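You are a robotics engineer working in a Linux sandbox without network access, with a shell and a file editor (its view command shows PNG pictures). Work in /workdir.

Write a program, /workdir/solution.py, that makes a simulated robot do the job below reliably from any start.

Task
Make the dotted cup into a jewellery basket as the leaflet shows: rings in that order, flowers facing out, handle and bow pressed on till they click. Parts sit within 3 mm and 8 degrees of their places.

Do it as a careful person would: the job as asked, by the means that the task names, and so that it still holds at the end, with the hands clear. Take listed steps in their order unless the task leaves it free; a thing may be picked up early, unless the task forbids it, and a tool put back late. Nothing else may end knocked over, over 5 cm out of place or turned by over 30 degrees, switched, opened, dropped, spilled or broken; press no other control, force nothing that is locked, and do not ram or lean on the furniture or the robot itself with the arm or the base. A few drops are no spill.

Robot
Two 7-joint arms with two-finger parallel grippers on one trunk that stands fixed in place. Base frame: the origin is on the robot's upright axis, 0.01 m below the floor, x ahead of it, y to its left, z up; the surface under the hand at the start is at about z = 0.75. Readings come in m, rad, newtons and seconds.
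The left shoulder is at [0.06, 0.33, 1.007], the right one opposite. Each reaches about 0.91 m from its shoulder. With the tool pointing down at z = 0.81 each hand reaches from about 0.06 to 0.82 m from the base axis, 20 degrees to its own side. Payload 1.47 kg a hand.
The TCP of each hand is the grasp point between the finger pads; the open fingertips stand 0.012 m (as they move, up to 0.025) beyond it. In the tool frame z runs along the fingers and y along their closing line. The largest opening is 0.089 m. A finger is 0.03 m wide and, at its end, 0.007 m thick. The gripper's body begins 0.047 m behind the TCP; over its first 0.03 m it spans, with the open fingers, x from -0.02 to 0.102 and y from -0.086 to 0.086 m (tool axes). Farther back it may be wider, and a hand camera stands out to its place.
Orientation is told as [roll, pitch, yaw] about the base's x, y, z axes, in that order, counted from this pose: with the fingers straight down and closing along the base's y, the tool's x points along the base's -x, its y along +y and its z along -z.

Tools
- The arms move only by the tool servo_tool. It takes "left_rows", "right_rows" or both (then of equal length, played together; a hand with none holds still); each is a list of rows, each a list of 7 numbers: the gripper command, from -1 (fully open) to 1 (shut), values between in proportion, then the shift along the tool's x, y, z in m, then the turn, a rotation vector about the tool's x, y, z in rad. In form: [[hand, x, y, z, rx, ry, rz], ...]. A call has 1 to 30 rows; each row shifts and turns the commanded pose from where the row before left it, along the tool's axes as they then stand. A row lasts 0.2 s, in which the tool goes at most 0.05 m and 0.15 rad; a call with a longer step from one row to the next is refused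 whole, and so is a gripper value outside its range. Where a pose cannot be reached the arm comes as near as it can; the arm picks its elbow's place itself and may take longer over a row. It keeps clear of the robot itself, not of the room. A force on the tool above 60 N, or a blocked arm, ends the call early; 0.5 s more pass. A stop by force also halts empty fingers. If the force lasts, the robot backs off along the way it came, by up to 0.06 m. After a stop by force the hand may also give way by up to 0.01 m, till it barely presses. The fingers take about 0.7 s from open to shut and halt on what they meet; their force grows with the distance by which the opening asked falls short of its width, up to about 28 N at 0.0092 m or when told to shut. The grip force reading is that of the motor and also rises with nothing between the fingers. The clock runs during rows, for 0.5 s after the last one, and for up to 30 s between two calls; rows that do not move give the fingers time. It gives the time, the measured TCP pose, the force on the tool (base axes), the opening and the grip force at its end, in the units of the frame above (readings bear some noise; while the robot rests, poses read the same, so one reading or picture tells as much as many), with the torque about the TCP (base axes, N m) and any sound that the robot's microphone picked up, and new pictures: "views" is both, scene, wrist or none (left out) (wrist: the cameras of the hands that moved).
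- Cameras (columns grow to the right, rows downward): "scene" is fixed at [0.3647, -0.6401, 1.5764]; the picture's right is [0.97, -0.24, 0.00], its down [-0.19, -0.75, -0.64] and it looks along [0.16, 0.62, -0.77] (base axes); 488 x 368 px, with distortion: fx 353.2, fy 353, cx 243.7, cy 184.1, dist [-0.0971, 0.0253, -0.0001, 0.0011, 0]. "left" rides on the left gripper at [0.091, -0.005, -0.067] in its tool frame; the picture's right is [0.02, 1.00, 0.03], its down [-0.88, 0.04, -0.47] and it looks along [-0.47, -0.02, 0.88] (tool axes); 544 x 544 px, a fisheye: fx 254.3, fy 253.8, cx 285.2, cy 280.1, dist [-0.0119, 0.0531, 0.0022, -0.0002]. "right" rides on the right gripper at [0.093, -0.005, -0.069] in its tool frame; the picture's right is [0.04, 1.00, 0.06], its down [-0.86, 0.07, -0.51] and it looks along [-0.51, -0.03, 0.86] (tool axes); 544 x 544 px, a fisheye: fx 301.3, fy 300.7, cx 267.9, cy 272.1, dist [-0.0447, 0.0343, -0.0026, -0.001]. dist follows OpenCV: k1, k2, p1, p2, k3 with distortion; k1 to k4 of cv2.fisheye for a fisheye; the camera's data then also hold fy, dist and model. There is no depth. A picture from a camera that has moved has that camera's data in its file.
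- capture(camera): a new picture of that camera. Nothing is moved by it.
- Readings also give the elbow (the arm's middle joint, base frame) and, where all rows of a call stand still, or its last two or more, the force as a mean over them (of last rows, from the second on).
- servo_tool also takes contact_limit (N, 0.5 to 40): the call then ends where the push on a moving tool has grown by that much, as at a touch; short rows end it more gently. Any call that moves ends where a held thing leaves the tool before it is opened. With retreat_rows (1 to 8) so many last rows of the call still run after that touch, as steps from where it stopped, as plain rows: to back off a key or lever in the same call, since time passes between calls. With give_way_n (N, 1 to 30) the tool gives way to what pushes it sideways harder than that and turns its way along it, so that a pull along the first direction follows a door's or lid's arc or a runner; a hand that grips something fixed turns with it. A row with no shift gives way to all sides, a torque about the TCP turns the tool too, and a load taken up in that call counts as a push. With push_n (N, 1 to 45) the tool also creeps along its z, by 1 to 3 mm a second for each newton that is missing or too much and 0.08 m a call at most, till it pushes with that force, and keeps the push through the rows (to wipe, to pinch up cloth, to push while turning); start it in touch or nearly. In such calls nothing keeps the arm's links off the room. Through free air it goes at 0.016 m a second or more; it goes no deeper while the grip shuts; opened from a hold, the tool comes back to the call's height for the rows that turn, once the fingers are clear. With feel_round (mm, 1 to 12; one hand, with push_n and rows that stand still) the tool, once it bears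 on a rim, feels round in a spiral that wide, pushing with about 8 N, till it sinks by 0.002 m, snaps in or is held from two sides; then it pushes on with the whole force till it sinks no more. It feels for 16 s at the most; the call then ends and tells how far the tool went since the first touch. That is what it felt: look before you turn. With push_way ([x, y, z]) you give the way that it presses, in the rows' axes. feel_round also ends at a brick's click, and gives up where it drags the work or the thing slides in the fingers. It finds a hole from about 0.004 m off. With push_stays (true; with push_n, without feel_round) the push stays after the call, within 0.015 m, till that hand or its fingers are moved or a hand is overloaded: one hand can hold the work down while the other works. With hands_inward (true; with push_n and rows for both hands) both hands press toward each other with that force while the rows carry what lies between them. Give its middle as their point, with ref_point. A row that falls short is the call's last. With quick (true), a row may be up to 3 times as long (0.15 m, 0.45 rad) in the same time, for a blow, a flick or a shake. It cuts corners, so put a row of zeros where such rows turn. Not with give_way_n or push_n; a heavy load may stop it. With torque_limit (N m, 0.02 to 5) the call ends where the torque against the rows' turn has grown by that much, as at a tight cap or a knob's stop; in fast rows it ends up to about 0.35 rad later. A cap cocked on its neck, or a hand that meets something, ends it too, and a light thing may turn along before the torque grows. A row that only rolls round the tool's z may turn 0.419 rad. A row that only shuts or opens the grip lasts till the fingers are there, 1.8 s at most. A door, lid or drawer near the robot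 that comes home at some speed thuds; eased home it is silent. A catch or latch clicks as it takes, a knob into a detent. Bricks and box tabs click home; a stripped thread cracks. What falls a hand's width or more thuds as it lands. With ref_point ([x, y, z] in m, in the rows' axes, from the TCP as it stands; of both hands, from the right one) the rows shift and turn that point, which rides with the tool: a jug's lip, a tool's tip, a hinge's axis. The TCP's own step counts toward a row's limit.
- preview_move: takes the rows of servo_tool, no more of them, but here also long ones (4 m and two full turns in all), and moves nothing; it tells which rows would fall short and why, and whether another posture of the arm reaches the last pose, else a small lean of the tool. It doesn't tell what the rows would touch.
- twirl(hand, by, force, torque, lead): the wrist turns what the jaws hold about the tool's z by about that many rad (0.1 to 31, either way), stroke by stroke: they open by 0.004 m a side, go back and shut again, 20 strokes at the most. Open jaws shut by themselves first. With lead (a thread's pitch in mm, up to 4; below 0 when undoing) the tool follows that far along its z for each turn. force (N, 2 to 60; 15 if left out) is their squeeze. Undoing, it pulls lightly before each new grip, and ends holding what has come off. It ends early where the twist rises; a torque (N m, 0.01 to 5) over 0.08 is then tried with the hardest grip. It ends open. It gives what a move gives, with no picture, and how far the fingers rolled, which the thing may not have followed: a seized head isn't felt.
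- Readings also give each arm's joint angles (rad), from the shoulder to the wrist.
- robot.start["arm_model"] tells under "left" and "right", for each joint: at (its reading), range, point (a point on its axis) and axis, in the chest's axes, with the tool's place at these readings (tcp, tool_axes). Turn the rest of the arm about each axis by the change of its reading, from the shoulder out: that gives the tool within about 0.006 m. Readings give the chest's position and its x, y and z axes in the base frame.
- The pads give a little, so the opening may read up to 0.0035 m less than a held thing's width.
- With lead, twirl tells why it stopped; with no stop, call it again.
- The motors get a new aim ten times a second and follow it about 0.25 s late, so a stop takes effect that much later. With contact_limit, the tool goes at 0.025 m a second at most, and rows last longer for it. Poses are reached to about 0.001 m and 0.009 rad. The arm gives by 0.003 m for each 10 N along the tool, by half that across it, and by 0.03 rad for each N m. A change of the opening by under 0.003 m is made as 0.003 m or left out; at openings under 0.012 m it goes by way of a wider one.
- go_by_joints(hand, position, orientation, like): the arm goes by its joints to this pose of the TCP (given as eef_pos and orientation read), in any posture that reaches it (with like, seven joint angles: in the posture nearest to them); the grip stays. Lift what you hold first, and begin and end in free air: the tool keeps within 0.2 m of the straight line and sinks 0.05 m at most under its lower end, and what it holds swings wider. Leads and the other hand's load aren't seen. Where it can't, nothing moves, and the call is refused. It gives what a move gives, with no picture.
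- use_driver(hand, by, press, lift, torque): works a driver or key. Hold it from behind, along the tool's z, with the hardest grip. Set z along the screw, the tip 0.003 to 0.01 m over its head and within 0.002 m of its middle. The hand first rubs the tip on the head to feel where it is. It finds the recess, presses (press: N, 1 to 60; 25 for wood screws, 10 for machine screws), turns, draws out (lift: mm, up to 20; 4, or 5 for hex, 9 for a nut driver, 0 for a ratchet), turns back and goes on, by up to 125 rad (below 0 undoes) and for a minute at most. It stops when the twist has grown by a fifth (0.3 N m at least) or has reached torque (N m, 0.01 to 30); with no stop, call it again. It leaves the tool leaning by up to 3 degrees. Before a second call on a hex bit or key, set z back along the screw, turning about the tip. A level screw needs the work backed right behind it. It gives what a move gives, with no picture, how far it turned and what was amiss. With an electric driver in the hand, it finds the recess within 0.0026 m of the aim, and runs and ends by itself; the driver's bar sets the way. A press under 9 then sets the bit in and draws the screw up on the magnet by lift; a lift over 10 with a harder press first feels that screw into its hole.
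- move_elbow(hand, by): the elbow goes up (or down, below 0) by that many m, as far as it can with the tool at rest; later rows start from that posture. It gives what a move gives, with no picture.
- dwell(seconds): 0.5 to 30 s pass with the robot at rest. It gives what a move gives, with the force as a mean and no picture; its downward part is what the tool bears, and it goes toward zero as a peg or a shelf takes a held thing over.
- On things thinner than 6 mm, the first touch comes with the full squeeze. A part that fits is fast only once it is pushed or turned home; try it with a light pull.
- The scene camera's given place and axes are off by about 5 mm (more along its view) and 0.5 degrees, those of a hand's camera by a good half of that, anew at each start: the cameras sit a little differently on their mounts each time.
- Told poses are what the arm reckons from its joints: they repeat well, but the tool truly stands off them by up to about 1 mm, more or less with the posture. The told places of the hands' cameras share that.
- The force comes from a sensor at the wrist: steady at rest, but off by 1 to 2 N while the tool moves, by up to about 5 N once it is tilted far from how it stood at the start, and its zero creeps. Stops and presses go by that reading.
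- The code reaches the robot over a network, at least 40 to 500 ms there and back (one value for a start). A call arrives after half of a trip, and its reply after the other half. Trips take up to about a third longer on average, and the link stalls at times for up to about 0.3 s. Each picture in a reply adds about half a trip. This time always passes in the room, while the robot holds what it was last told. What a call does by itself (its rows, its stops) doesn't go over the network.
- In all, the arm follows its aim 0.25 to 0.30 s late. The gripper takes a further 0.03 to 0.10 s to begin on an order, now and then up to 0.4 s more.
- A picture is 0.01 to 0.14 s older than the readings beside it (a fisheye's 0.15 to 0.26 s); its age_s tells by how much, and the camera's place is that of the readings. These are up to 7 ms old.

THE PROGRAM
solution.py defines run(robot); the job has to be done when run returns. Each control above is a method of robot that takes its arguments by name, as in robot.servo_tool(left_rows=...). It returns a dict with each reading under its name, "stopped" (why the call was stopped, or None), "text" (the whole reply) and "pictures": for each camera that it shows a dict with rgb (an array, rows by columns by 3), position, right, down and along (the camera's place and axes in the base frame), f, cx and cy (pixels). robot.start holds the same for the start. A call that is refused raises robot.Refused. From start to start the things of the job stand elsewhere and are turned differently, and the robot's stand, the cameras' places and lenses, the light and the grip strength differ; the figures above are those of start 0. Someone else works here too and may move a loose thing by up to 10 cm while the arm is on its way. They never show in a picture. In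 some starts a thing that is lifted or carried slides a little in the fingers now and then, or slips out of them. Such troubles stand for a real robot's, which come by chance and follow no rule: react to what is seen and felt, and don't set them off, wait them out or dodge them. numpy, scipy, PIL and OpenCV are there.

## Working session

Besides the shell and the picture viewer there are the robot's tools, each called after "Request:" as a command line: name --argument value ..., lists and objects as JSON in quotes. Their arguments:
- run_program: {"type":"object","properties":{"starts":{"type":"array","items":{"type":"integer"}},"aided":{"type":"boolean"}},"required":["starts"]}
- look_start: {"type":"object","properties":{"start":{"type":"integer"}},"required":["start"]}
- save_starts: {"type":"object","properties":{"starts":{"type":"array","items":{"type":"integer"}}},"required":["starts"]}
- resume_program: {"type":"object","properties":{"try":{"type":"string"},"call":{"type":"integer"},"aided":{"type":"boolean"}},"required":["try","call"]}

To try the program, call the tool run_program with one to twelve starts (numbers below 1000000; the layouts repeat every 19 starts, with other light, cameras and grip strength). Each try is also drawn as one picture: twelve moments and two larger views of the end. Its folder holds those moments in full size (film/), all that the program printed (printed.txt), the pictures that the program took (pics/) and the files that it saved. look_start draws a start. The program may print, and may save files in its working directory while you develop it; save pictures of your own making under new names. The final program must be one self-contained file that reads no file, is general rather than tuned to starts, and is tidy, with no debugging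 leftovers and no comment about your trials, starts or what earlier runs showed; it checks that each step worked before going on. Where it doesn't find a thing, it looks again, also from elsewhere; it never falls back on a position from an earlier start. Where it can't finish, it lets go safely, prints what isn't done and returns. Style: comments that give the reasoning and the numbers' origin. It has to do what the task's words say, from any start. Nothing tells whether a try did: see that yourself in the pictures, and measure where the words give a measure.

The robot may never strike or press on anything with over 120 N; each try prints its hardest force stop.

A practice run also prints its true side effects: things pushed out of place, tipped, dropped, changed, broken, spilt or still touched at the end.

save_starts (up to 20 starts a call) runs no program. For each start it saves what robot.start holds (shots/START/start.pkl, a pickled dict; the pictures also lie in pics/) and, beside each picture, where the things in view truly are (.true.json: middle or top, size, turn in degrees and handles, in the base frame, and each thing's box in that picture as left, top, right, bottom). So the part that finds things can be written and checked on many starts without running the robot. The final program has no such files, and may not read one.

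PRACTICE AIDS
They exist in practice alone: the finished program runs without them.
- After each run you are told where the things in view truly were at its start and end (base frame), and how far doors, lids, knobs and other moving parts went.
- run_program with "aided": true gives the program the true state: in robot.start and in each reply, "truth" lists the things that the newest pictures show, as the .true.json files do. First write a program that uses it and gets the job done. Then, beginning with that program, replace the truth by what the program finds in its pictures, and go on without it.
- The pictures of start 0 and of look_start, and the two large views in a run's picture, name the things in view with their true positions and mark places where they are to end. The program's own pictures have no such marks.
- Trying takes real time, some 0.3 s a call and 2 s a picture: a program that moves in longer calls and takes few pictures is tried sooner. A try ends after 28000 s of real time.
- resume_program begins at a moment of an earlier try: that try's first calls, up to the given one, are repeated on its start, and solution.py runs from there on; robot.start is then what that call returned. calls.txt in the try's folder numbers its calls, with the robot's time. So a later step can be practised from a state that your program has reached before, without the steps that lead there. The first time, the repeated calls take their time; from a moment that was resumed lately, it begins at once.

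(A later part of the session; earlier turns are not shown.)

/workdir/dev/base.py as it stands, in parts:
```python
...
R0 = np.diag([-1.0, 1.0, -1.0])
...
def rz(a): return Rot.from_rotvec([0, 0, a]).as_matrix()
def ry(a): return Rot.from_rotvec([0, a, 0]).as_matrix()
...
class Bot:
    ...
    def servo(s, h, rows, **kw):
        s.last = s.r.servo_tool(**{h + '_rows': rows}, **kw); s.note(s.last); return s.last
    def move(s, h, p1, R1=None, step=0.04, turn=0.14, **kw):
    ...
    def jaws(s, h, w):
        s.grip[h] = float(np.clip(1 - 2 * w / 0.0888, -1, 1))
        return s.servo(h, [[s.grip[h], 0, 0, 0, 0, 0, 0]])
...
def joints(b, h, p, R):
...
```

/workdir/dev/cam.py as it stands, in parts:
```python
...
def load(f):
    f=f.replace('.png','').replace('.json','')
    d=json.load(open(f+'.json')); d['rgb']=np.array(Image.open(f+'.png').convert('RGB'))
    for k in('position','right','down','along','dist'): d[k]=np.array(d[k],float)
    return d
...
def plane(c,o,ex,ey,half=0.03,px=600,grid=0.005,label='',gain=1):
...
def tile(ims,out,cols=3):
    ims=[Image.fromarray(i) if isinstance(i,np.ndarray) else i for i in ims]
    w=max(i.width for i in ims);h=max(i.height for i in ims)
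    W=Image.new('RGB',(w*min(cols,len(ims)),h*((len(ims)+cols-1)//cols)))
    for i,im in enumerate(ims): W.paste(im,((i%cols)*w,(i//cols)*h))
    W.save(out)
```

View /workdir/tmp/a.png

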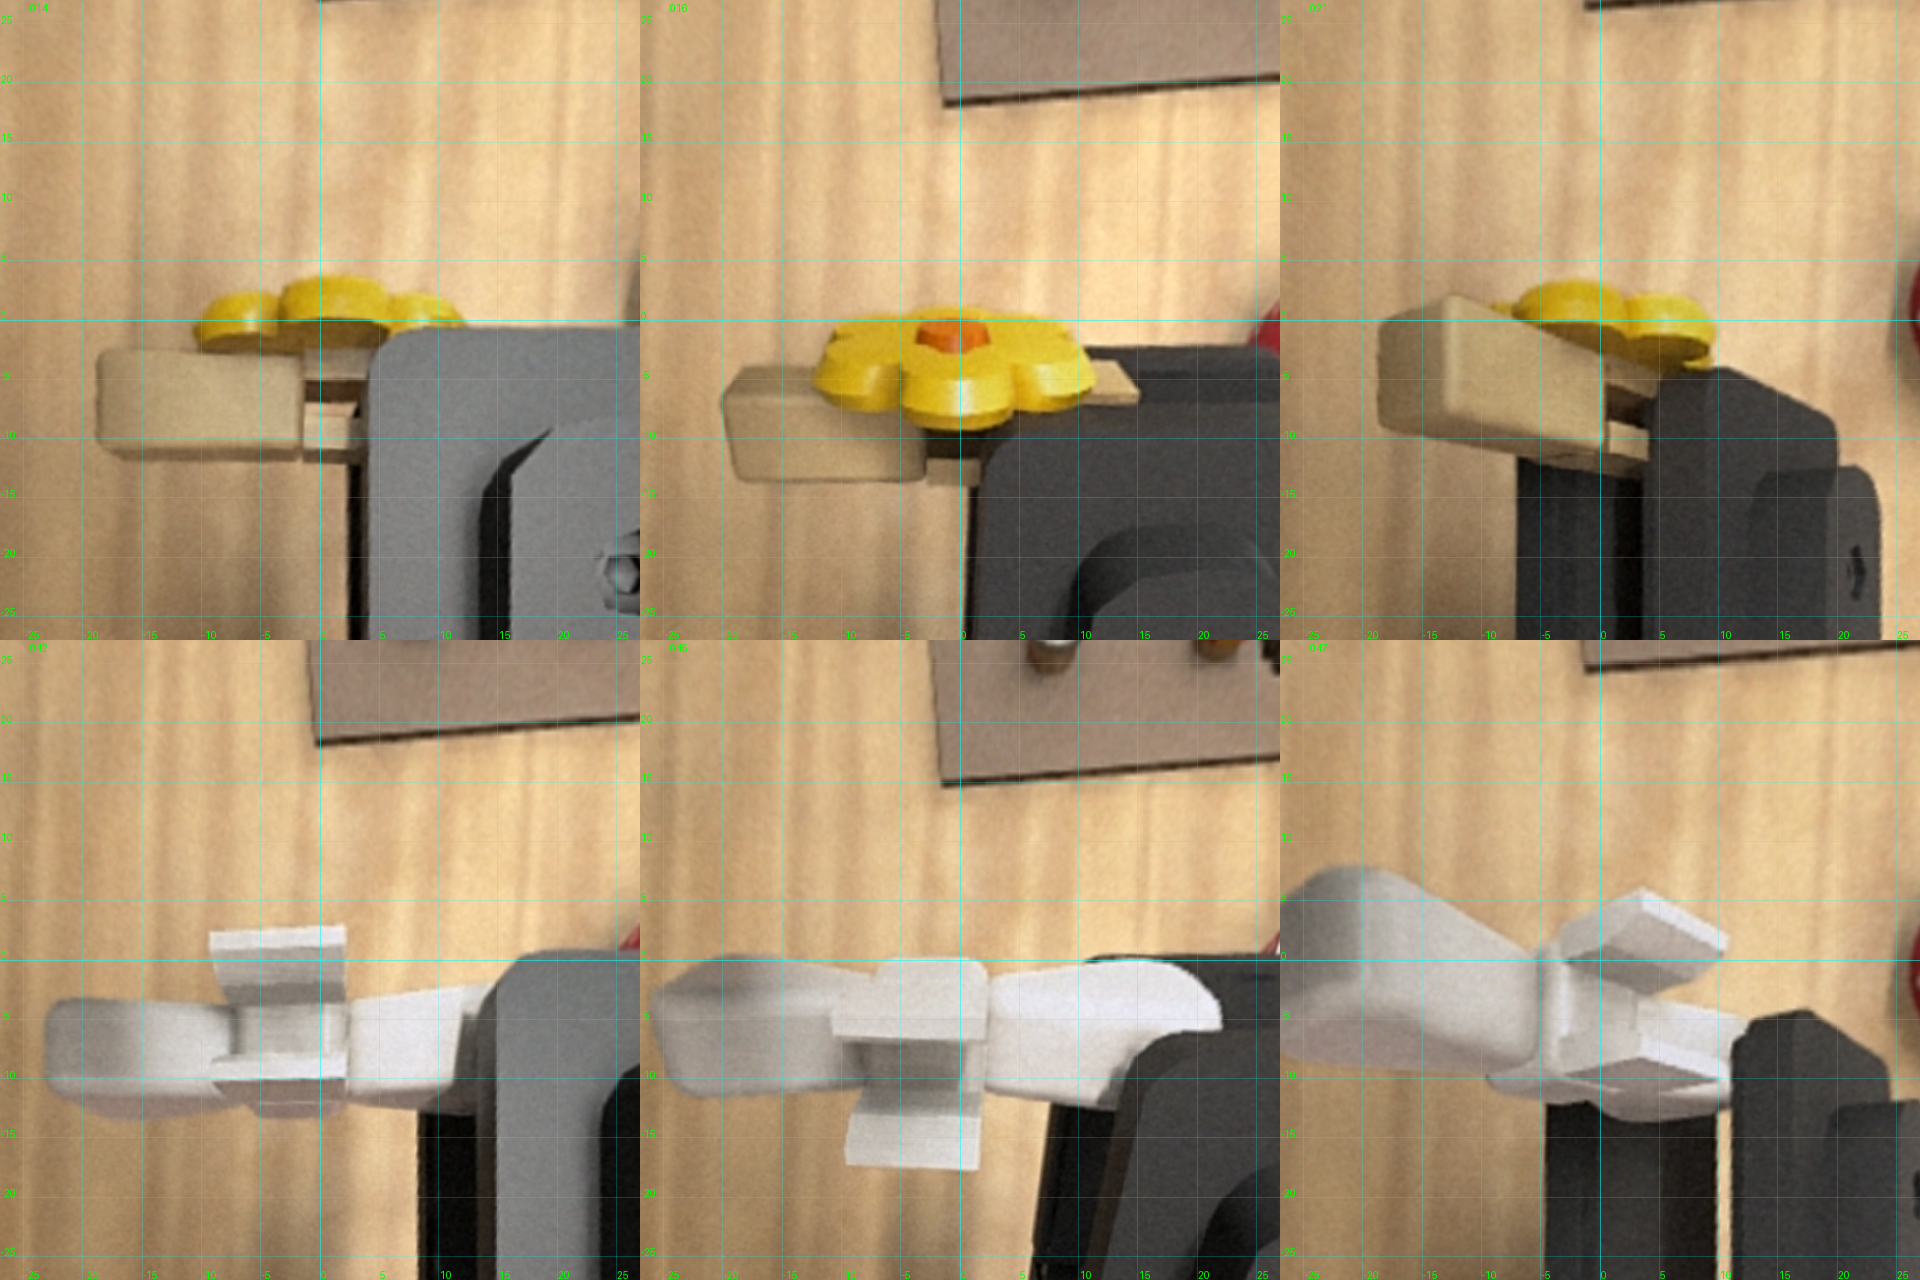

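View /workdir/tmp/b.png

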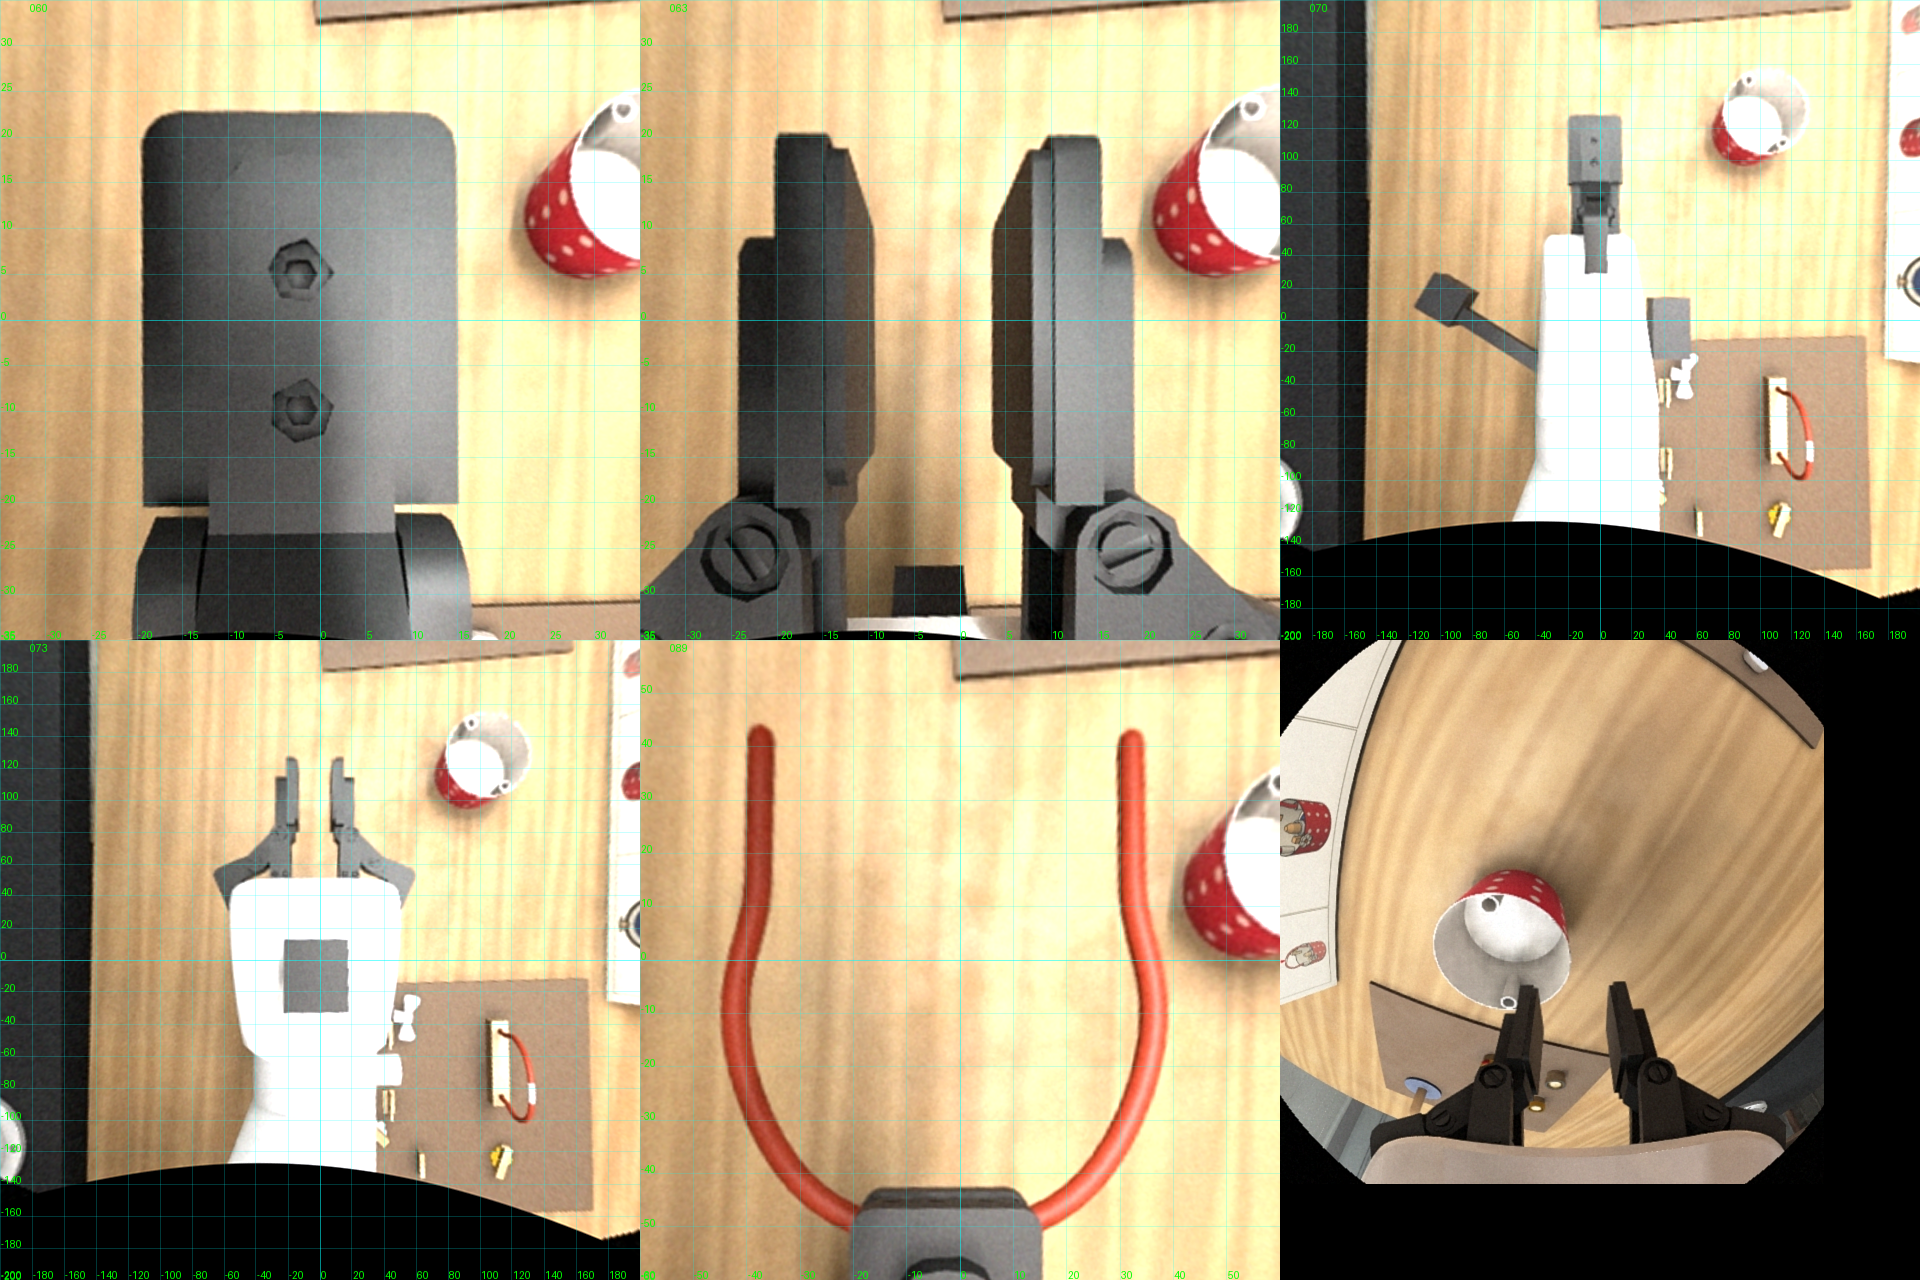

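```bash
cd /workdir && cat > tmp/m.py <<'E'
import sys,glob; sys.path.insert(0,'dev')
from cam import *
X,Y,Z=np.eye(3)
ims=[]
for name in ['white flower peg','yellow flower peg']:
  for s in range(20):
    th={}
    for f in glob.glob(f'shots/{s}/pics/*.true.json'):
        for t in json.load(open(f))['things']: th[t['name']]=t
    t=th[name]
    ims.append(plane(load(f'shots/{s}/pics/000_right'),t['centre'],-Y,X,0.04,190,grid=0,label=f"{s} y{t['yaw']} t{t['tilt']}"))
tile(ims,'tmp/a.png',10)
P='runs/006_start17/pics/'
ims=[Image.open(P+n+'.png').crop((130,250,430,500)).resize((900,750),Image.BICUBIC).point(lambda v:255*(v/255)**0.6) for n in ['064_right','101_left']]
ims+=[Image.open('runs/005_start17/pics/009_right.png').crop((130,250,430,500)).resize((900,750),Image.BICUBIC).point(lambda v:255*(v/255)**0.6),Image.open(P+'110_left.png').crop((130,200,430,450)).resize((900,750),Image.BICUBIC)]
tile(ims,'tmp/b.png',2)
E
python3 tmp/m.py
```

```text
(no output)
```

View /workdir/tmp/a.png

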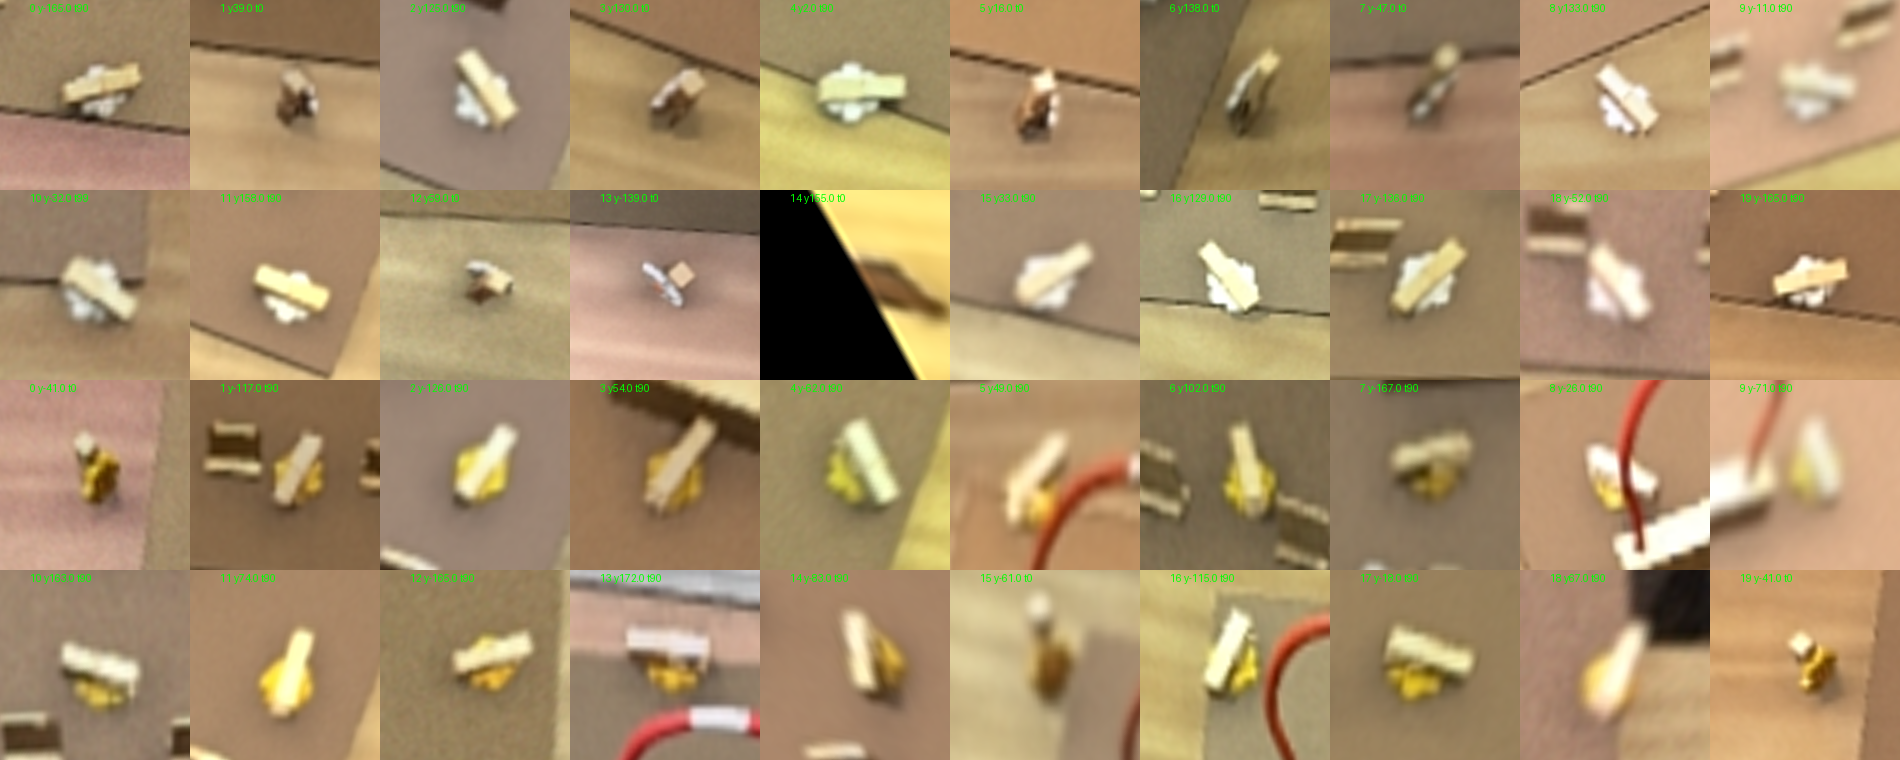

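View /workdir/tmp/b.png

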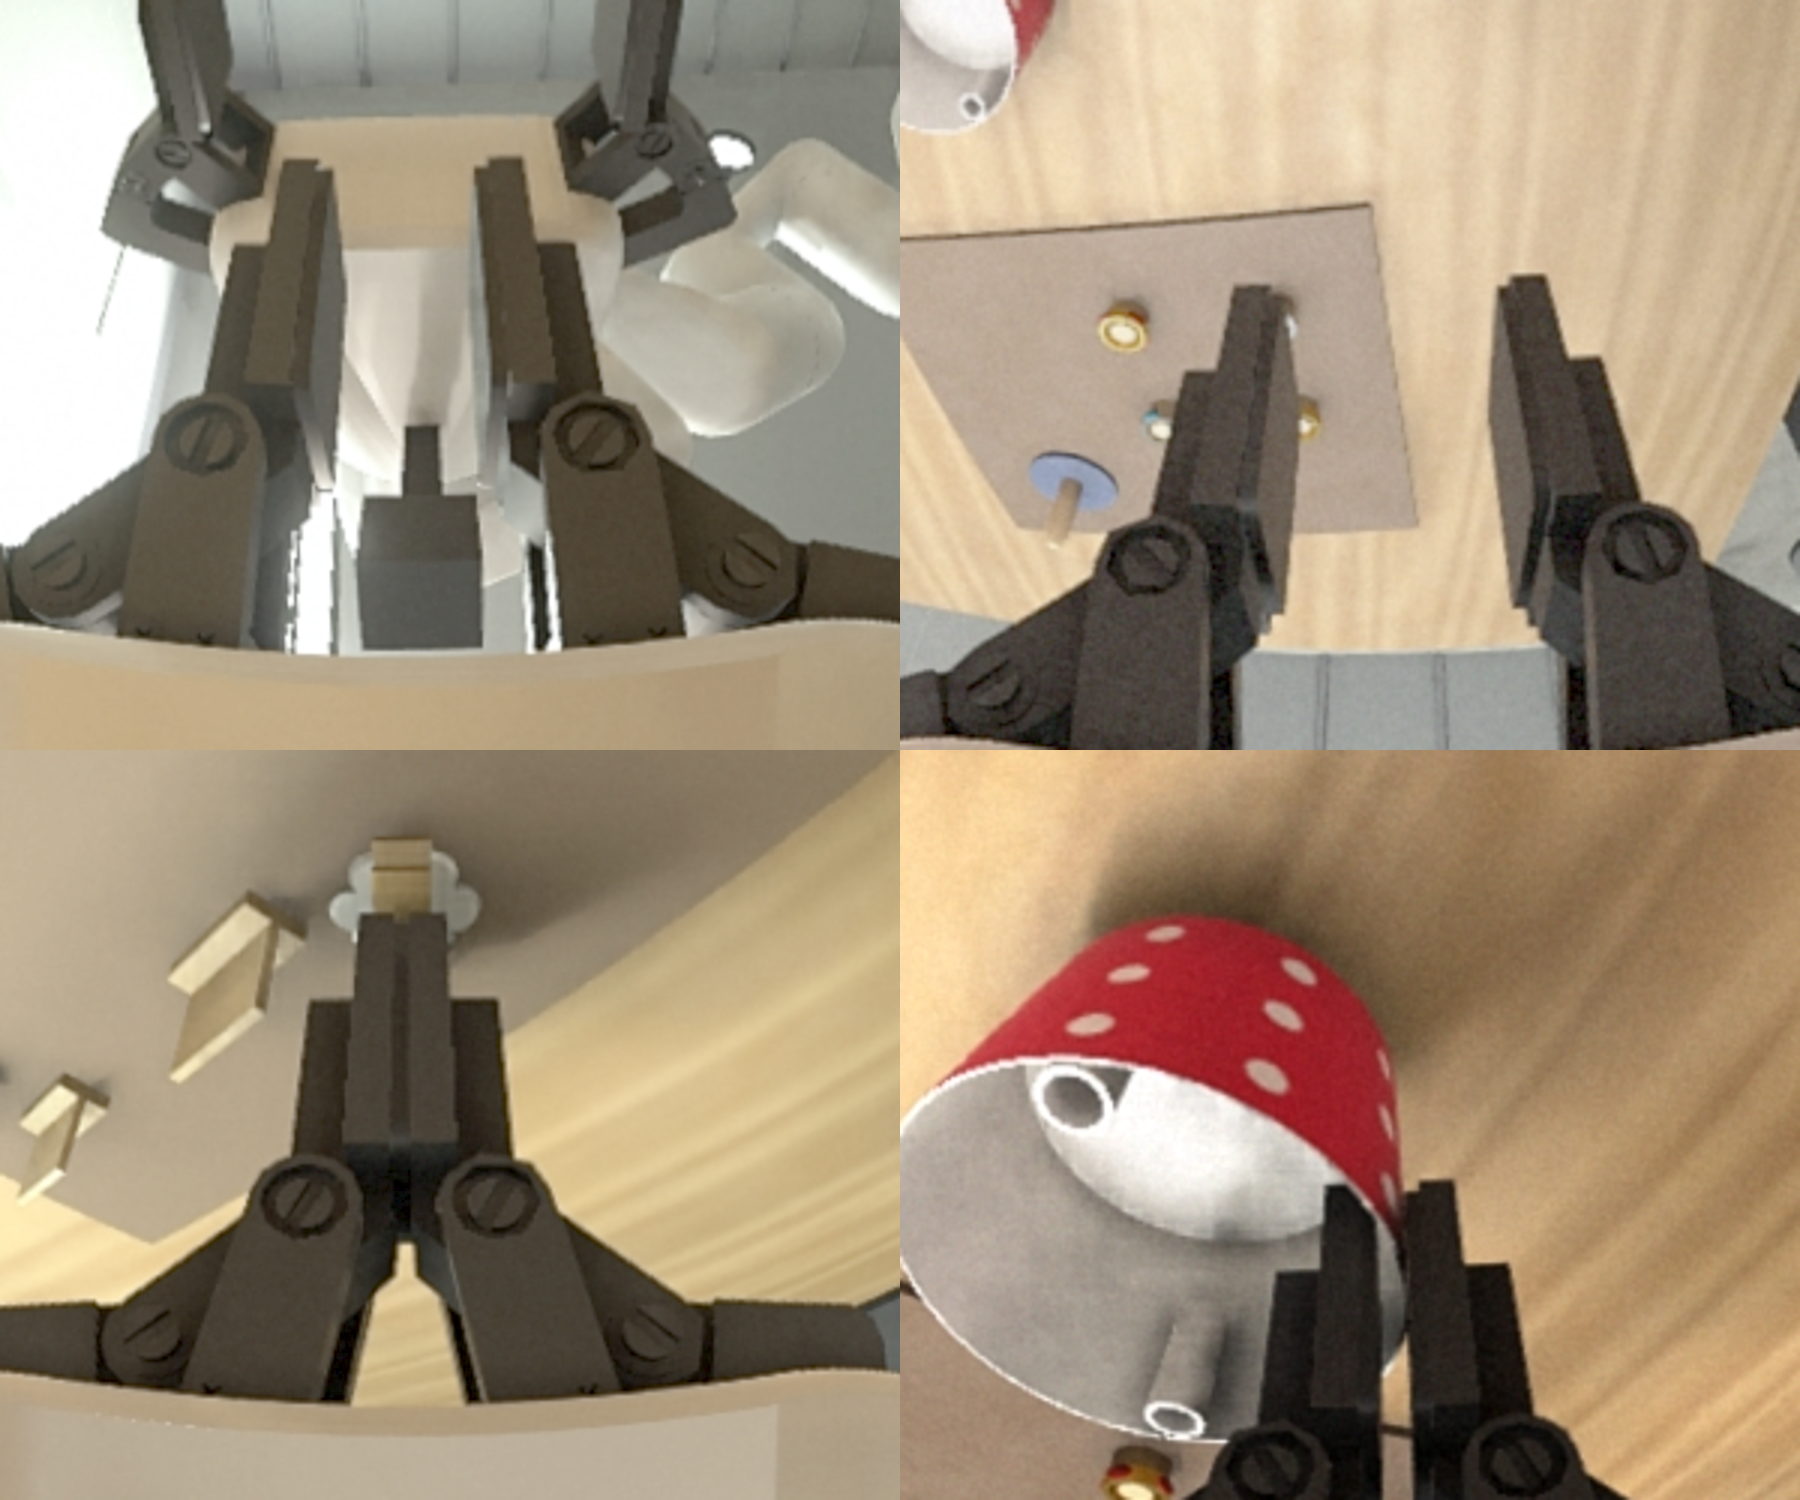

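```bash
cd /workdir && df -h . | tail -1 && cat > dev/e5.py <<'E'
def run(robot):
    b = Bot(robot); log = []
    def cap(h, tag):
        pic = b.cap(h); log.append(dict(tag=tag, hand=h, pic=pic, state={k: v for k, v in b.last.items() if k not in ('pictures',)}, truth=dict(b.truth)))
    def st(h, tag): 
        L = b.last; print(tag, L['time'], L[h + '_eef_pos'], L[h + '_orientation'], L[h + '_force'], L[h + '_gripper_width'], L[h + '_finger_force'], L['stopped'])
    zt = b.truth['basket body']['foot_top_z'][0]
    for h, sg in (('left', 1), ('right', -1)):
        joints(b, h, [0.36, 0.2 * sg, 0.98], R0)
        for w in (0.0888, 0.0, 0.02, 0.05, 0.0888):
            b.jaws(h, w); b.r.dwell(seconds=0.5); cap(h, 'fingers')
    def look(h, name, views):
        for y, tilt, dz, fwd in views:
            t = b.truth[name]; c = np.array(t['centre']); c[2] = t['foot_top_z'][1]
            R = rz(np.radians(y)) @ ry(-np.radians(tilt)) @ R0
            p = c + np.array([0, 0, 0.02 + dz]) + rz(np.radians(y)) @ np.array([fwd, 0, 0])
            hi = p.copy(); hi[2] = max(0.93, p[2])
            if not joints(b, h, hi, R): continue
            b.move(h, p, R); b.last = b.r.dwell(seconds=0.5)
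            cap(h, name)
            b.move(h, hi, R)
    for h, sg in (('left', 1), ('right', -1)):
        look(h, 'basket body', [(20 * sg, 10, 0.03, 0.04), (90 * sg, 0, 0.02, 0.05), (160 * sg, -10, 0.03, 0.06), (240 * sg, 0, 0.02, 0.04), (90 * sg, 25, 0.04, 0.0), (130 * sg, -25, 0.08, 0.12)])
        if h == 'left':
            look(h, 'ring post', [(40, 25, 0.03, 0.02), (120, 10, 0.02, 0.04), (-100, 10, 0.02, 0.04)])
            look(h, 'blue stone ring', [(40, 15, 0.05, 0.04), (-120, 10, 0.05, 0.04)])
        else:
            look(h, 'arched handle', [(-30, 25, 0.04, 0.0), (-90, 10, 0.03, 0.04), (180, 0, 0.03, 0.1), (100, 0, 0.03, 0.1)])
        R = rz(sg * 1.2) @ R0
        joints(b, h, [0.38, 0.0, 0.93], R); b.jaws(h, 0.0)
        b.move(h, [0.38, 0, zt + 0.032], R); st(h, 'above')
        b.move(h, [0.38, 0, zt + 0.02], R, step=0.001, contact_limit=3); st(h, 'touch'); print(zt)
        b.last = b.r.dwell(seconds=0.5); st(h, 'touch'); cap(h, 'touch')
        for i in range(3):
            b.servo(h, [[1, 0, 0, 0.0005, 0, 0, 0]] + [[1, 0, 0, 0, 0, 0, 0]] * 2); st(h, 'more')
        b.move(h, [0.38, 0, 0.93], R); st(h, 'up')
        for i in range(3):
            b.servo(h, [[1, 0, 0, 0, 0, 0, 0]]); st(h, 'still')
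        for i in range(4):
            b.move(h, [0.38, 0, 0.93], R); st(h, 'again')
        b.move(h, [0.33, 0.3 * sg, 1.0], R)
    pickle.dump(log, open('log.pkl', 'wb'))
E
cat dev/base.py dev/e5.py > solution.py
```

```text
/dev/vda        252G  1.5G   80G   2% /
```

Request:
run_program --starts '[17,0,8,13]' --aided true

```text
start 17: the program ran to its end; ended at 204 s after 168 calls; force stops 0; side effects: none; picture: runs/007_start17/film.png
truly, at the start (base frame, m): basket body middle [0.62, 0.084, 0.774], turned -62.0 degrees; ring post middle [0.652, 0.408, 0.777], turned -33.0 degrees; wide gold ring middle [0.501, 0.33, 0.763], turned -74.0 degrees; blue stone ring middle [0.576, 0.336, 0.763], turned 114.0 degrees; red stone ring middle [0.582, 0.261, 0.763], turned -44.0 degrees; wide silver ring middle [0.507, 0.255, 0.763], turned -24.0 degrees; white flower peg middle [0.507, -0.314, 0.758], turned -136.0 degrees; yellow flower peg middle [0.649, -0.347, 0.758], turned -18.0 degrees; arched handle middle [0.637, -0.243, 0.803], turned -90.0 degrees; white bow middle [0.547, -0.186, 0.758], turned 76.0 degrees; ring board middle [0.587, 0.337, 0.756], turned -85.0 degrees; trim board middle [0.608, -0.286, 0.761], turned -90.0 degrees
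truly, at the end (base frame, m): basket body middle [0.62, 0.084, 0.774], turned -62.0 degrees; ring post middle [0.652, 0.408, 0.777], turned -33.0 degrees; red stone ring middle [0.582, 0.261, 0.763], turned -44.0 degrees; white flower peg middle [0.507, -0.314, 0.758], turned -136.0 degrees; yellow flower peg middle [0.649, -0.347, 0.758], turned -18.0 degrees; arched handle middle [0.637, -0.243, 0.803], turned -90.0 degrees; white bow middle [0.547, -0.186, 0.758], turned 76.0 degrees; ring board middle [0.587, 0.337, 0.756], turned -85.0 degrees; trim board middle [0.608, -0.286, 0.761], turned -90.0 degrees
 -0.023, 0.435, 0.023, 1.597, 1.735] 147.1 None
no ik [0.62  0.084 0.93 ] [-1.1102230246251565e-16, -0.43633231299858255, -1.5707963267948966]
joints want [ 0.57  0.17  0.    2.1   0.28  0.47 -0.53] got [0.538, 0.168, 0.03, 2.105, 0.279, 0.468, -0.536] 154.8 None
joints want [ 0.22  0.22  0.    1.99 -0.49  0.66 -2.05] got [0.276, 0.22, -0.059, 1.997, -0.468, 0.646, -2.059] 160.5 None
joints want [ 0.14  0.41  0.    1.6  -0.19  1.16 -1.35] got [0.147, 0.412, -0.003, 1.607, -0.187, 1.154, -1.346] 165.1 None
joints want [0.18 0.09 0.   2.05 0.   1.01 0.18] got [0.206, 0.086, -0.026, 2.053, 0.003, 1.002, 0.178] 170.8 None
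joints want [0.32 0.43 0.   1.57 0.   1.14 1.72] got [0.358, 0.435, -0.045, 1.571, 0.016, 1.138, 1.707] 176.4 None
joints want [ 0.8   0.01  0.    2.14  0.    0.99 -1.14] got [0.646, 0.007, 0.157, 2.143, -0.005, 0.99, -1.138] 183.7 None
above 186.6 [0.3801, -0.0002, 0.7777] [-0.002, -0.002, -1.197] [0.1, 0.0, -0.1] 0.0 22.7 None
stopped stopped in row 9 (right hand): the force on the tool changed by as much as was asked; the commanded pose now lies on the row's line, as far along as the tool got
short right [0.38  0.    0.766] [0.0048 0.0022]
touch 189.1 [0.38, 0.0002, 0.7708] [-0.002, 0.0, -1.199] [-0.4, 0.8, 0.3] 0.0 22.7 stopped in row 9 (right hand): the force on the tool changed by as much as was asked; the commanded pose now lies on the row's line, as far along as the tool got
0.746
touch 190.2 [0.38, 0.0002, 0.7708] [-0.002, 0.0, -1.199] [-0.3, 0.4, 0.0] 0.0 22.6 None
more 191.6 [0.3801, 0.0002, 0.7708] [-0.002, 0.0, -1.199] [-0.2, 0.5, 0.1] 0.0 22.5 None
more 192.9 [0.3801, 0.0003, 0.7708] [-0.002, 0.0, -1.199] [-0.8, 0.1, 2.6] 0.0 22.6 None
more 194.1 [0.3801, 0.0003, 0.7708] [-0.002, 0.0, -1.199] [-0.6, -0.2, 2.7] 0.0 22.9 None
up 195.6 [0.3798, -0.0011, 0.9284] [0.0, 0.001, -1.198] [-0.1, -0.2, 0.5] 0.0 22.7 None
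still 196.4 [0.3801, -0.001, 0.9282] [-0.002, 0.0, -1.199] [-0.1, 0.2, 0.2] 0.0 22.4 None
still 197.3 [0.3801, -0.0011, 0.9281] [-0.002, 0.0, -1.199] [-0.2, 0.3, 0.1] 0.0 22.7 None
still 198.2 [0.3801, -0.001, 0.9282] [-0.002, 0.0, -1.199] [-0.2, 0.3, 0.3] 0.0 22.8 None
again 199.0 [0.3795, 0.0004, 0.9301] [0.004, 0.007, -1.208] [0.1, 0.2, 0.1] 0.0 22.8 None
again 199.9 [0.3801, -0.0009, 0.9303] [-0.002, 0.0, -1.199] [0.6, 0.3, 0.3] 0.0 22.4 None
again 200.7 [0.3796, 0.0007, 0.9304] [-0.002, 0.0, -1.199] [0.2, 0.2, -0.2] 0.0 22.3 None
again 201.6 [0.3803, 0.0, 0.9291] [0.003, -0.005, -1.199] [-0.2, 0.1, 0.3] 0.0 23.0 None

start 0: the program ran to its end; ended at 206 s after 173 calls; force stops 0; side effects: none; picture: runs/007_start0/film.png
truly, at the start (base frame, m): basket body middle [0.631, 0.037, 0.774], turned -88.0 degrees; ring post middle [0.707, 0.161, 0.777], turned -99.0 degrees; wide gold ring middle [0.557, 0.164, 0.765], turned -87.0 degrees; blue stone ring middle [0.624, 0.166, 0.765], turned 124.0 degrees; red stone ring middle [0.622, 0.233, 0.765], turned 159.0 degrees; wide silver ring middle [0.555, 0.231, 0.765], turned 175.0 degrees; white flower peg middle [0.475, -0.36, 0.76], turned -165.0 degrees; yellow flower peg middle [0.549, -0.177, 0.765], turned -41.0 degrees; arched handle middle [0.627, -0.286, 0.801], turned -97.0 degrees; white bow middle [0.72, -0.32, 0.76], turned 27.0 degrees; ring board middle [0.632, 0.233, 0.758], turned -89.0 degrees; trim board middle [0.596, -0.321, 0.762], turned -97.0 degrees
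truly, at the end (base frame, m): basket body middle [0.554, 0.013, 0.774], turned -88.0 degrees; ring post middle [0.707, 0.161, 0.777], turned -99.0 degrees; wide gold ring middle [0.557, 0.164, 0.765], turned -87.0 degrees; white flower peg middle [0.475, -0.36, 0.76], turned -165.0 degrees; yellow flower peg middle [0.549, -0.177, 0.765], turned -41.0 degrees; arched handle middle [0.627, -0.286, 0.801], turned -97.0 degrees; white bow middle [0.72, -0.32, 0.76], turned 27.0 degrees; trim board middle [0.596, -0.321, 0.762], turned -97.0 degrees; ring board middle [0.632, 0.233, 0.758], turned -89.0 degrees
2] 144.7 None
joints want [ 0.74  0.78  0.    1.03 -0.32  1.64 -0.81] got [0.721, 0.773, 0.03, 1.03, -0.335, 1.641, -0.798] 152.1 None
joints want [ 0.52 -0.12  0.    2.44  0.36  0.44 -0.65] got [0.524, -0.12, -0.005, 2.442, 0.365, 0.428, -0.658] 157.8 None
joints want [ 0.14  0.17  0.    2.07 -0.47  0.61 -2.13] got [0.147, 0.164, -0.009, 2.075, -0.471, 0.602, -2.131] 163.4 None
joints want [ 0.07  0.36  0.    1.68 -0.19  1.12 -1.41] got [0.072, 0.361, 0.0, 1.682, -0.192, 1.117, -1.408] 168.0 None
joints want [ 0.09  0.04  0.    2.11 -0.    1.    0.09] got [0.171, 0.037, -0.079, 2.11, 0.005, 0.997, 0.091] 173.3 None
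joints want [0.25 0.36 0.   1.69 0.   1.1  1.65] got [0.29, 0.354, -0.042, 1.691, 0.016, 1.094, 1.644] 178.9 None
joints want [ 0.8   0.01  0.    2.14  0.    0.99 -1.14] got [0.614, 0.005, 0.187, 2.145, -0.002, 0.988, -1.141] 185.8 None
above 188.7 [0.3803, 0.0001, 0.7817] [0.0, 0.0, -1.197] [0.0, 0.1, -0.2] 0.0 22.9 None
stopped stopped in row 10 (right hand): the force on the tool changed by as much as was asked; the commanded pose now lies on the row's line, as far along as the tool got
short right [0.38  0.    0.769] [0.0051 0.0022]
touch 191.3 [0.3799, -0.0004, 0.7741] [0.002, 0.0, -1.199] [0.2, -0.4, 0.3] 0.0 22.8 stopped in row 10 (right hand): the force on the tool changed by as much as was asked; the commanded pose now lies on the row's line, as far along as the tool got
0.749
touch 192.4 [0.3799, -0.0003, 0.7741] [0.002, 0.0, -1.199] [0.2, 0.0, 0.2] 0.0 23.0 None
more 193.7 [0.3799, -0.0003, 0.7741] [0.002, 0.0, -1.199] [0.1, -0.1, 0.1] 0.0 22.5 None
more 194.9 [0.3799, -0.0003, 0.7741] [0.002, 0.0, -1.199] [-0.4, -0.8, 2.5] 0.0 23.0 None
more 196.2 [0.3799, -0.0003, 0.7741] [0.002, 0.0, -1.199] [-0.5, -0.6, 2.8] 0.0 23.1 None
up 197.6 [0.3802, 0.0007, 0.9284] [-0.003, 0.002, -1.199] [0.0, -0.3, -0.3] 0.0 22.6 None
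still 198.5 [0.3804, 0.001, 0.9284] [-0.005, 0.0, -1.199] [0.1, -0.2, 0.0] 0.0 22.3 None
still 199.3 [0.3804, 0.0009, 0.9283] [-0.005, 0.0, -1.199] [0.0, -0.4, -0.1] 0.0 22.9 None
still 200.1 [0.3804, 0.0009, 0.9283] [-0.005, 0.0, -1.199] [-0.1, -0.1, -0.2] 0.0 22.8 None
again 201.0 [0.38, -0.0007, 0.9305] [0.002, -0.003, -1.209] [0.3, -0.1, 0.1] 0.0 22.9 None
again 201.8 [0.38, 0.0004, 0.9293] [-0.005, 0.0, -1.199] [0.3, 0.1, 0.0] 0.0 22.6 None
again 202.6 [0.3795, 0.0001, 0.9302] [0.007, 0.002, -1.199] [0.1, 0.0, -0.3] 0.0 22.2 None
again 203.5 [0.3809, -0.0, 0.9306] [-0.003, 0.002, -1.199] [0.3, -0.4, 0.0] 0.0 23.2 None

start 8: the program ran to its end; ended at 224 s after 163 calls; force stops 0; side effects: none; picture: runs/007_start8/film.png
truly, at the start (base frame, m): basket body middle [0.645, 0.005, 0.763], turned -104.0 degrees; ring post middle [0.546, 0.388, 0.767], turned -74.0 degrees; wide gold ring middle [0.529, 0.212, 0.754], turned 85.0 degrees; blue stone ring middle [0.531, 0.278, 0.754], turned 97.0 degrees; red stone ring middle [0.595, 0.211, 0.754], turned -57.0 degrees; wide silver ring middle [0.596, 0.277, 0.754], turned 175.0 degrees; white flower peg middle [0.519, -0.284, 0.745], turned 133.0 degrees; yellow flower peg middle [0.7, -0.169, 0.749], turned -26.0 degrees; arched handle middle [0.673, -0.206, 0.789], turned -67.0 degrees; white bow middle [0.633, -0.358, 0.749], turned -15.0 degrees; trim board middle [0.664, -0.251, 0.752], turned -67.0 degrees; ring board middle [0.606, 0.276, 0.748], turned -91.0 degrees
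truly, at the end (base frame, m): basket body middle [0.645, 0.005, 0.763], turned -104.0 degrees; ring post middle [0.546, 0.388, 0.767], turned -74.0 degrees; blue stone ring middle [0.531, 0.278, 0.754], turned 97.0 degrees; red stone ring middle [0.595, 0.211, 0.754], turned -57.0 degrees; white flower peg middle [0.519, -0.284, 0.745], turned 133.0 degrees; yellow flower peg middle [0.7, -0.169, 0.749], turned -26.0 degrees; arched handle middle [0.673, -0.206, 0.789], turned -67.0 degrees; white bow middle [0.633, -0.358, 0.749], turned -15.0 degrees; ring board middle [0.606, 0.276, 0.748], turned -91.0 degrees; trim board middle [0.664, -0.251, 0.752], turned -67.0 degrees
078]
no ik [0.645 0.005 0.93 ] [-1.1102230246251565e-16, -0.43633231299858255, -1.5707963267948966]
joints want [ 0.41  0.13  0.    2.14  0.4   0.51 -0.77] got [0.36, 0.127, 0.051, 2.142, 0.387, 0.51, -0.77] 166.6 None
joints want [ 0.28  0.36  0.    1.8  -0.47  0.73 -2.03] got [0.269, 0.358, 0.009, 1.794, -0.476, 0.731, -2.021] 172.7 None
joints want [ 0.2   0.57  0.    1.36 -0.18  1.25 -1.31] got [0.19, 0.571, 0.009, 1.361, -0.187, 1.25, -1.307] 178.6 None
joints want [0.24 0.22 0.   1.87 0.   1.05 0.24] got [0.286, 0.225, -0.054, 1.866, 0.016, 1.052, 0.225] 185.0 None
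joints want [0.36 0.61 0.   1.3  0.   1.23 1.75] got [0.38, 0.613, -0.037, 1.292, 0.023, 1.239, 1.744] 191.5 None
joints want [ 0.8   0.01  0.    2.14  0.    0.99 -1.14] got [0.733, 0.007, 0.068, 2.143, -0.002, 0.993, -1.141] 199.6 None
above 202.7 [0.3801, -0.0002, 0.7712] [-0.002, -0.002, -1.201] [0.0, -0.1, -0.1] 0.0 15.0 None
stopped stopped in row 11 (right hand): the force on the tool changed by as much as was asked; the commanded pose now lies on the row's line, as far along as the tool got
short right [0.38  0.    0.759] [0.0053 0.002 ]
touch 205.7 [0.3803, 0.0004, 0.7643] [0.0, -0.002, -1.2] [-0.3, -0.1, 0.9] 0.0 14.7 stopped in row 11 (right hand): the force on the tool changed by as much as was asked; the commanded pose now lies on the row's line, as far along as the tool got
0.739
touch 206.8 [0.3804, 0.0004, 0.7643] [0.0, -0.002, -1.2] [0.0, 0.0, 0.5] 0.0 15.0 None
more 208.5 [0.3804, 0.0004, 0.7643] [0.0, -0.002, -1.2] [-0.1, -0.1, 0.4] 0.0 15.1 None
more 209.8 [0.3806, 0.0006, 0.7643] [0.002, 0.0, -1.2] [0.0, -0.1, 2.8] 0.0 15.3 None
more 211.2 [0.3806, 0.0006, 0.7643] [0.002, 0.0, -1.2] [0.2, 0.2, 2.8] 0.0 15.1 None
short right [0.38 0.   0.93] [0.0023 0.0062]
up 213.7 [0.3797, -0.0005, 0.9278] [0.002, 0.005, -1.197] [0.1, -0.2, 0.0] 0.0 15.7 None
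still 214.6 [0.3799, -0.0009, 0.9276] [0.002, 0.005, -1.199] [-0.1, 0.2, 0.1] 0.0 15.0 None
still 215.6 [0.38, -0.0009, 0.9276] [0.002, 0.005, -1.199] [-0.1, 0.0, 0.2] 0.0 14.9 None
still 216.5 [0.38, -0.0009, 0.9276] [0.002, 0.005, -1.199] [-0.1, 0.1, 0.1] 0.0 15.1 None
again 217.4 [0.3807, 0.0006, 0.9294] [-0.005, -0.003, -1.199] [0.2, -0.1, 0.3] 0.0 14.8 None
again 218.4 [0.3796, 0.0001, 0.9303] [0.003, -0.003, -1.199] [0.2, 0.0, 0.1] 0.0 15.3 None
again 219.5 [0.3795, -0.0003, 0.9295] [0.002, 0.005, -1.199] [0.1, 0.0, 0.0] 0.0 15.2 None
again 220.4 [0.3804, 0.0007, 0.9301] [-0.002, 0.0, -1.204] [-0.6, 0.3, -0.4] 0.0 14.7 None

start 13: the program ran to its end; ended at 210 s after 158 calls; force stops 0; side effects: none; picture: runs/007_start13/film.png
truly, at the start (base frame, m): basket body middle [0.656, 0.042, 0.762], turned -94.0 degrees; ring post middle [0.676, 0.342, 0.766], turned -81.0 degrees; wide gold ring middle [0.669, 0.259, 0.752], turned -77.0 degrees; blue stone ring middle [0.671, 0.187, 0.752], turned 97.0 degrees; red stone ring middle [0.598, 0.184, 0.752], turned 154.0 degrees; wide silver ring middle [0.596, 0.257, 0.752], turned 176.0 degrees; white flower peg middle [0.47, -0.299, 0.752], turned -139.0 degrees; yellow flower peg middle [0.763, -0.182, 0.747], turned 172.0 degrees; arched handle middle [0.661, -0.211, 0.791], turned -93.0 degrees; white bow middle [0.633, -0.25, 0.747], turned -102.0 degrees; trim board middle [0.63, -0.251, 0.75], turned -93.0 degrees; ring board middle [0.679, 0.26, 0.745], turned -88.0 degrees; jewellery basket leaflet middle [0.911, -0.043, 0.868], turned -97.0 degrees
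truly, at the end (base frame, m): basket body middle [0.656, 0.042, 0.762], turned -94.0 degrees; ring post middle [0.676, 0.342, 0.766], turned -81.0 degrees; white flower peg middle [0.47, -0.299, 0.752], turned -139.0 degrees; yellow flower peg middle [0.763, -0.182, 0.747], turned 172.0 degrees; arched handle middle [0.661, -0.211, 0.791], turned -93.0 degrees; white bow middle [0.633, -0.25, 0.747], turned -102.0 degrees; trim board middle [0.63, -0.251, 0.75], turned -93.0 degrees; ring board middle [0.679, 0.26, 0.745], turned -88.0 degrees
truly, parts that move: teal box left side turns from 90 (shut) to 0 (open) degrees: -0 at the start, -0 to -0 on the way, -0 at the end
196]
no ik [0.656 0.042 0.93 ] [-1.1102230246251565e-16, -0.43633231299858255, -1.5707963267948966]
joints want [ 0.46  0.2   0.    2.05  0.35  0.51 -0.68] got [0.44, 0.204, 0.023, 2.046, 0.347, 0.515, -0.681] 153.5 None
joints want [ 0.27  0.32  0.    1.85 -0.48  0.72 -2.02] got [0.29, 0.319, -0.017, 1.848, -0.468, 0.716, -2.028] 160.2 None
joints want [ 0.19  0.52  0.    1.44 -0.18  1.22 -1.31] got [0.183, 0.517, 0.012, 1.447, -0.188, 1.215, -1.304] 165.6 None
joints want [0.23 0.18 0.   1.92 0.   1.03 0.23] got [0.262, 0.183, -0.03, 1.925, 0.007, 1.033, 0.229] 172.0 None
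joints want [0.36 0.56 0.   1.38 0.   1.2  1.75] got [0.377, 0.553, -0.03, 1.388, 0.019, 1.196, 1.74] 178.3 None
joints want [ 0.8   0.01  0.    2.14  0.    0.99 -1.14] got [0.689, 0.007, 0.113, 2.145, -0.003, 0.988, -1.14] 186.0 None
above 190.0 [0.3792, -0.0005, 0.768] [0.0, -0.002, -1.199] [-0.2, 0.6, -0.2] 0.0 22.3 None
stopped stopped in row 12 (right hand): the force on the tool changed by as much as was asked; the commanded pose now lies on the row's line, as far along as the tool got
short right [0.38  0.    0.756] [0.0044 0.0041]
touch 193.0 [0.3807, -0.0008, 0.7603] [-0.002, -0.002, -1.197] [-0.5, 0.4, 0.1] 0.0 22.7 stopped in row 12 (right hand): the force on the tool changed by as much as was asked; the commanded pose now lies on the row's line, as far along as the tool got
0.736
touch 194.2 [0.3807, -0.0007, 0.7603] [-0.002, -0.001, -1.199] [-0.5, 0.4, 0.0] 0.0 22.5 None
more 195.7 [0.3807, -0.0007, 0.7603] [0.0, -0.001, -1.199] [-0.5, 0.5, 0.0] 0.0 22.8 None
more 197.0 [0.3808, -0.0007, 0.7603] [0.0, 0.0, -1.197] [-0.9, 0.1, 2.5] 0.0 22.5 None
more 198.3 [0.3808, -0.0007, 0.7603] [0.0, 0.0, -1.197] [-0.9, 0.2, 2.5] 0.0 22.7 None
short right [0.38 0.   0.93] [0.0023 0.0078]
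up 200.9 [0.3806, 0.0002, 0.9278] [-0.005, 0.0, -1.206] [-0.2, 0.7, -0.1] 0.0 22.8 None
still 201.8 [0.3806, 0.0001, 0.9278] [-0.005, 0.0, -1.206] [-0.3, 0.6, 0.0] 0.0 22.8 None
still 202.7 [0.3806, 0.0002, 0.9279] [-0.005, 0.0, -1.206] [-0.3, 0.5, 0.0] 0.0 22.6 None
still 203.6 [0.3806, 0.0002, 0.9279] [-0.005, 0.0, -1.206] [-0.1, 0.6, 0.0] 0.0 22.5 None
again 204.5 [0.3795, -0.0006, 0.9295] [0.003, 0.0, -1.197] [-0.2, 0.5, 0.1] 0.0 22.9 None
again 205.4 [0.3803, 0.0014, 0.93] [-0.005, 0.0, -1.197] [0.1, 0.4, -0.4] 0.0 23.3 None
again 206.3 [0.3798, -0.0003, 0.9297] [0.004, 0.0, -1.206] [-0.2, 0.8, 0.0] 0.0 22.5 None
again 207.2 [0.3799, -0.0002, 0.93] [0.004, 0.0, -1.197] [0.0, 0.8, 0.0] 0.0 22.4 None
```

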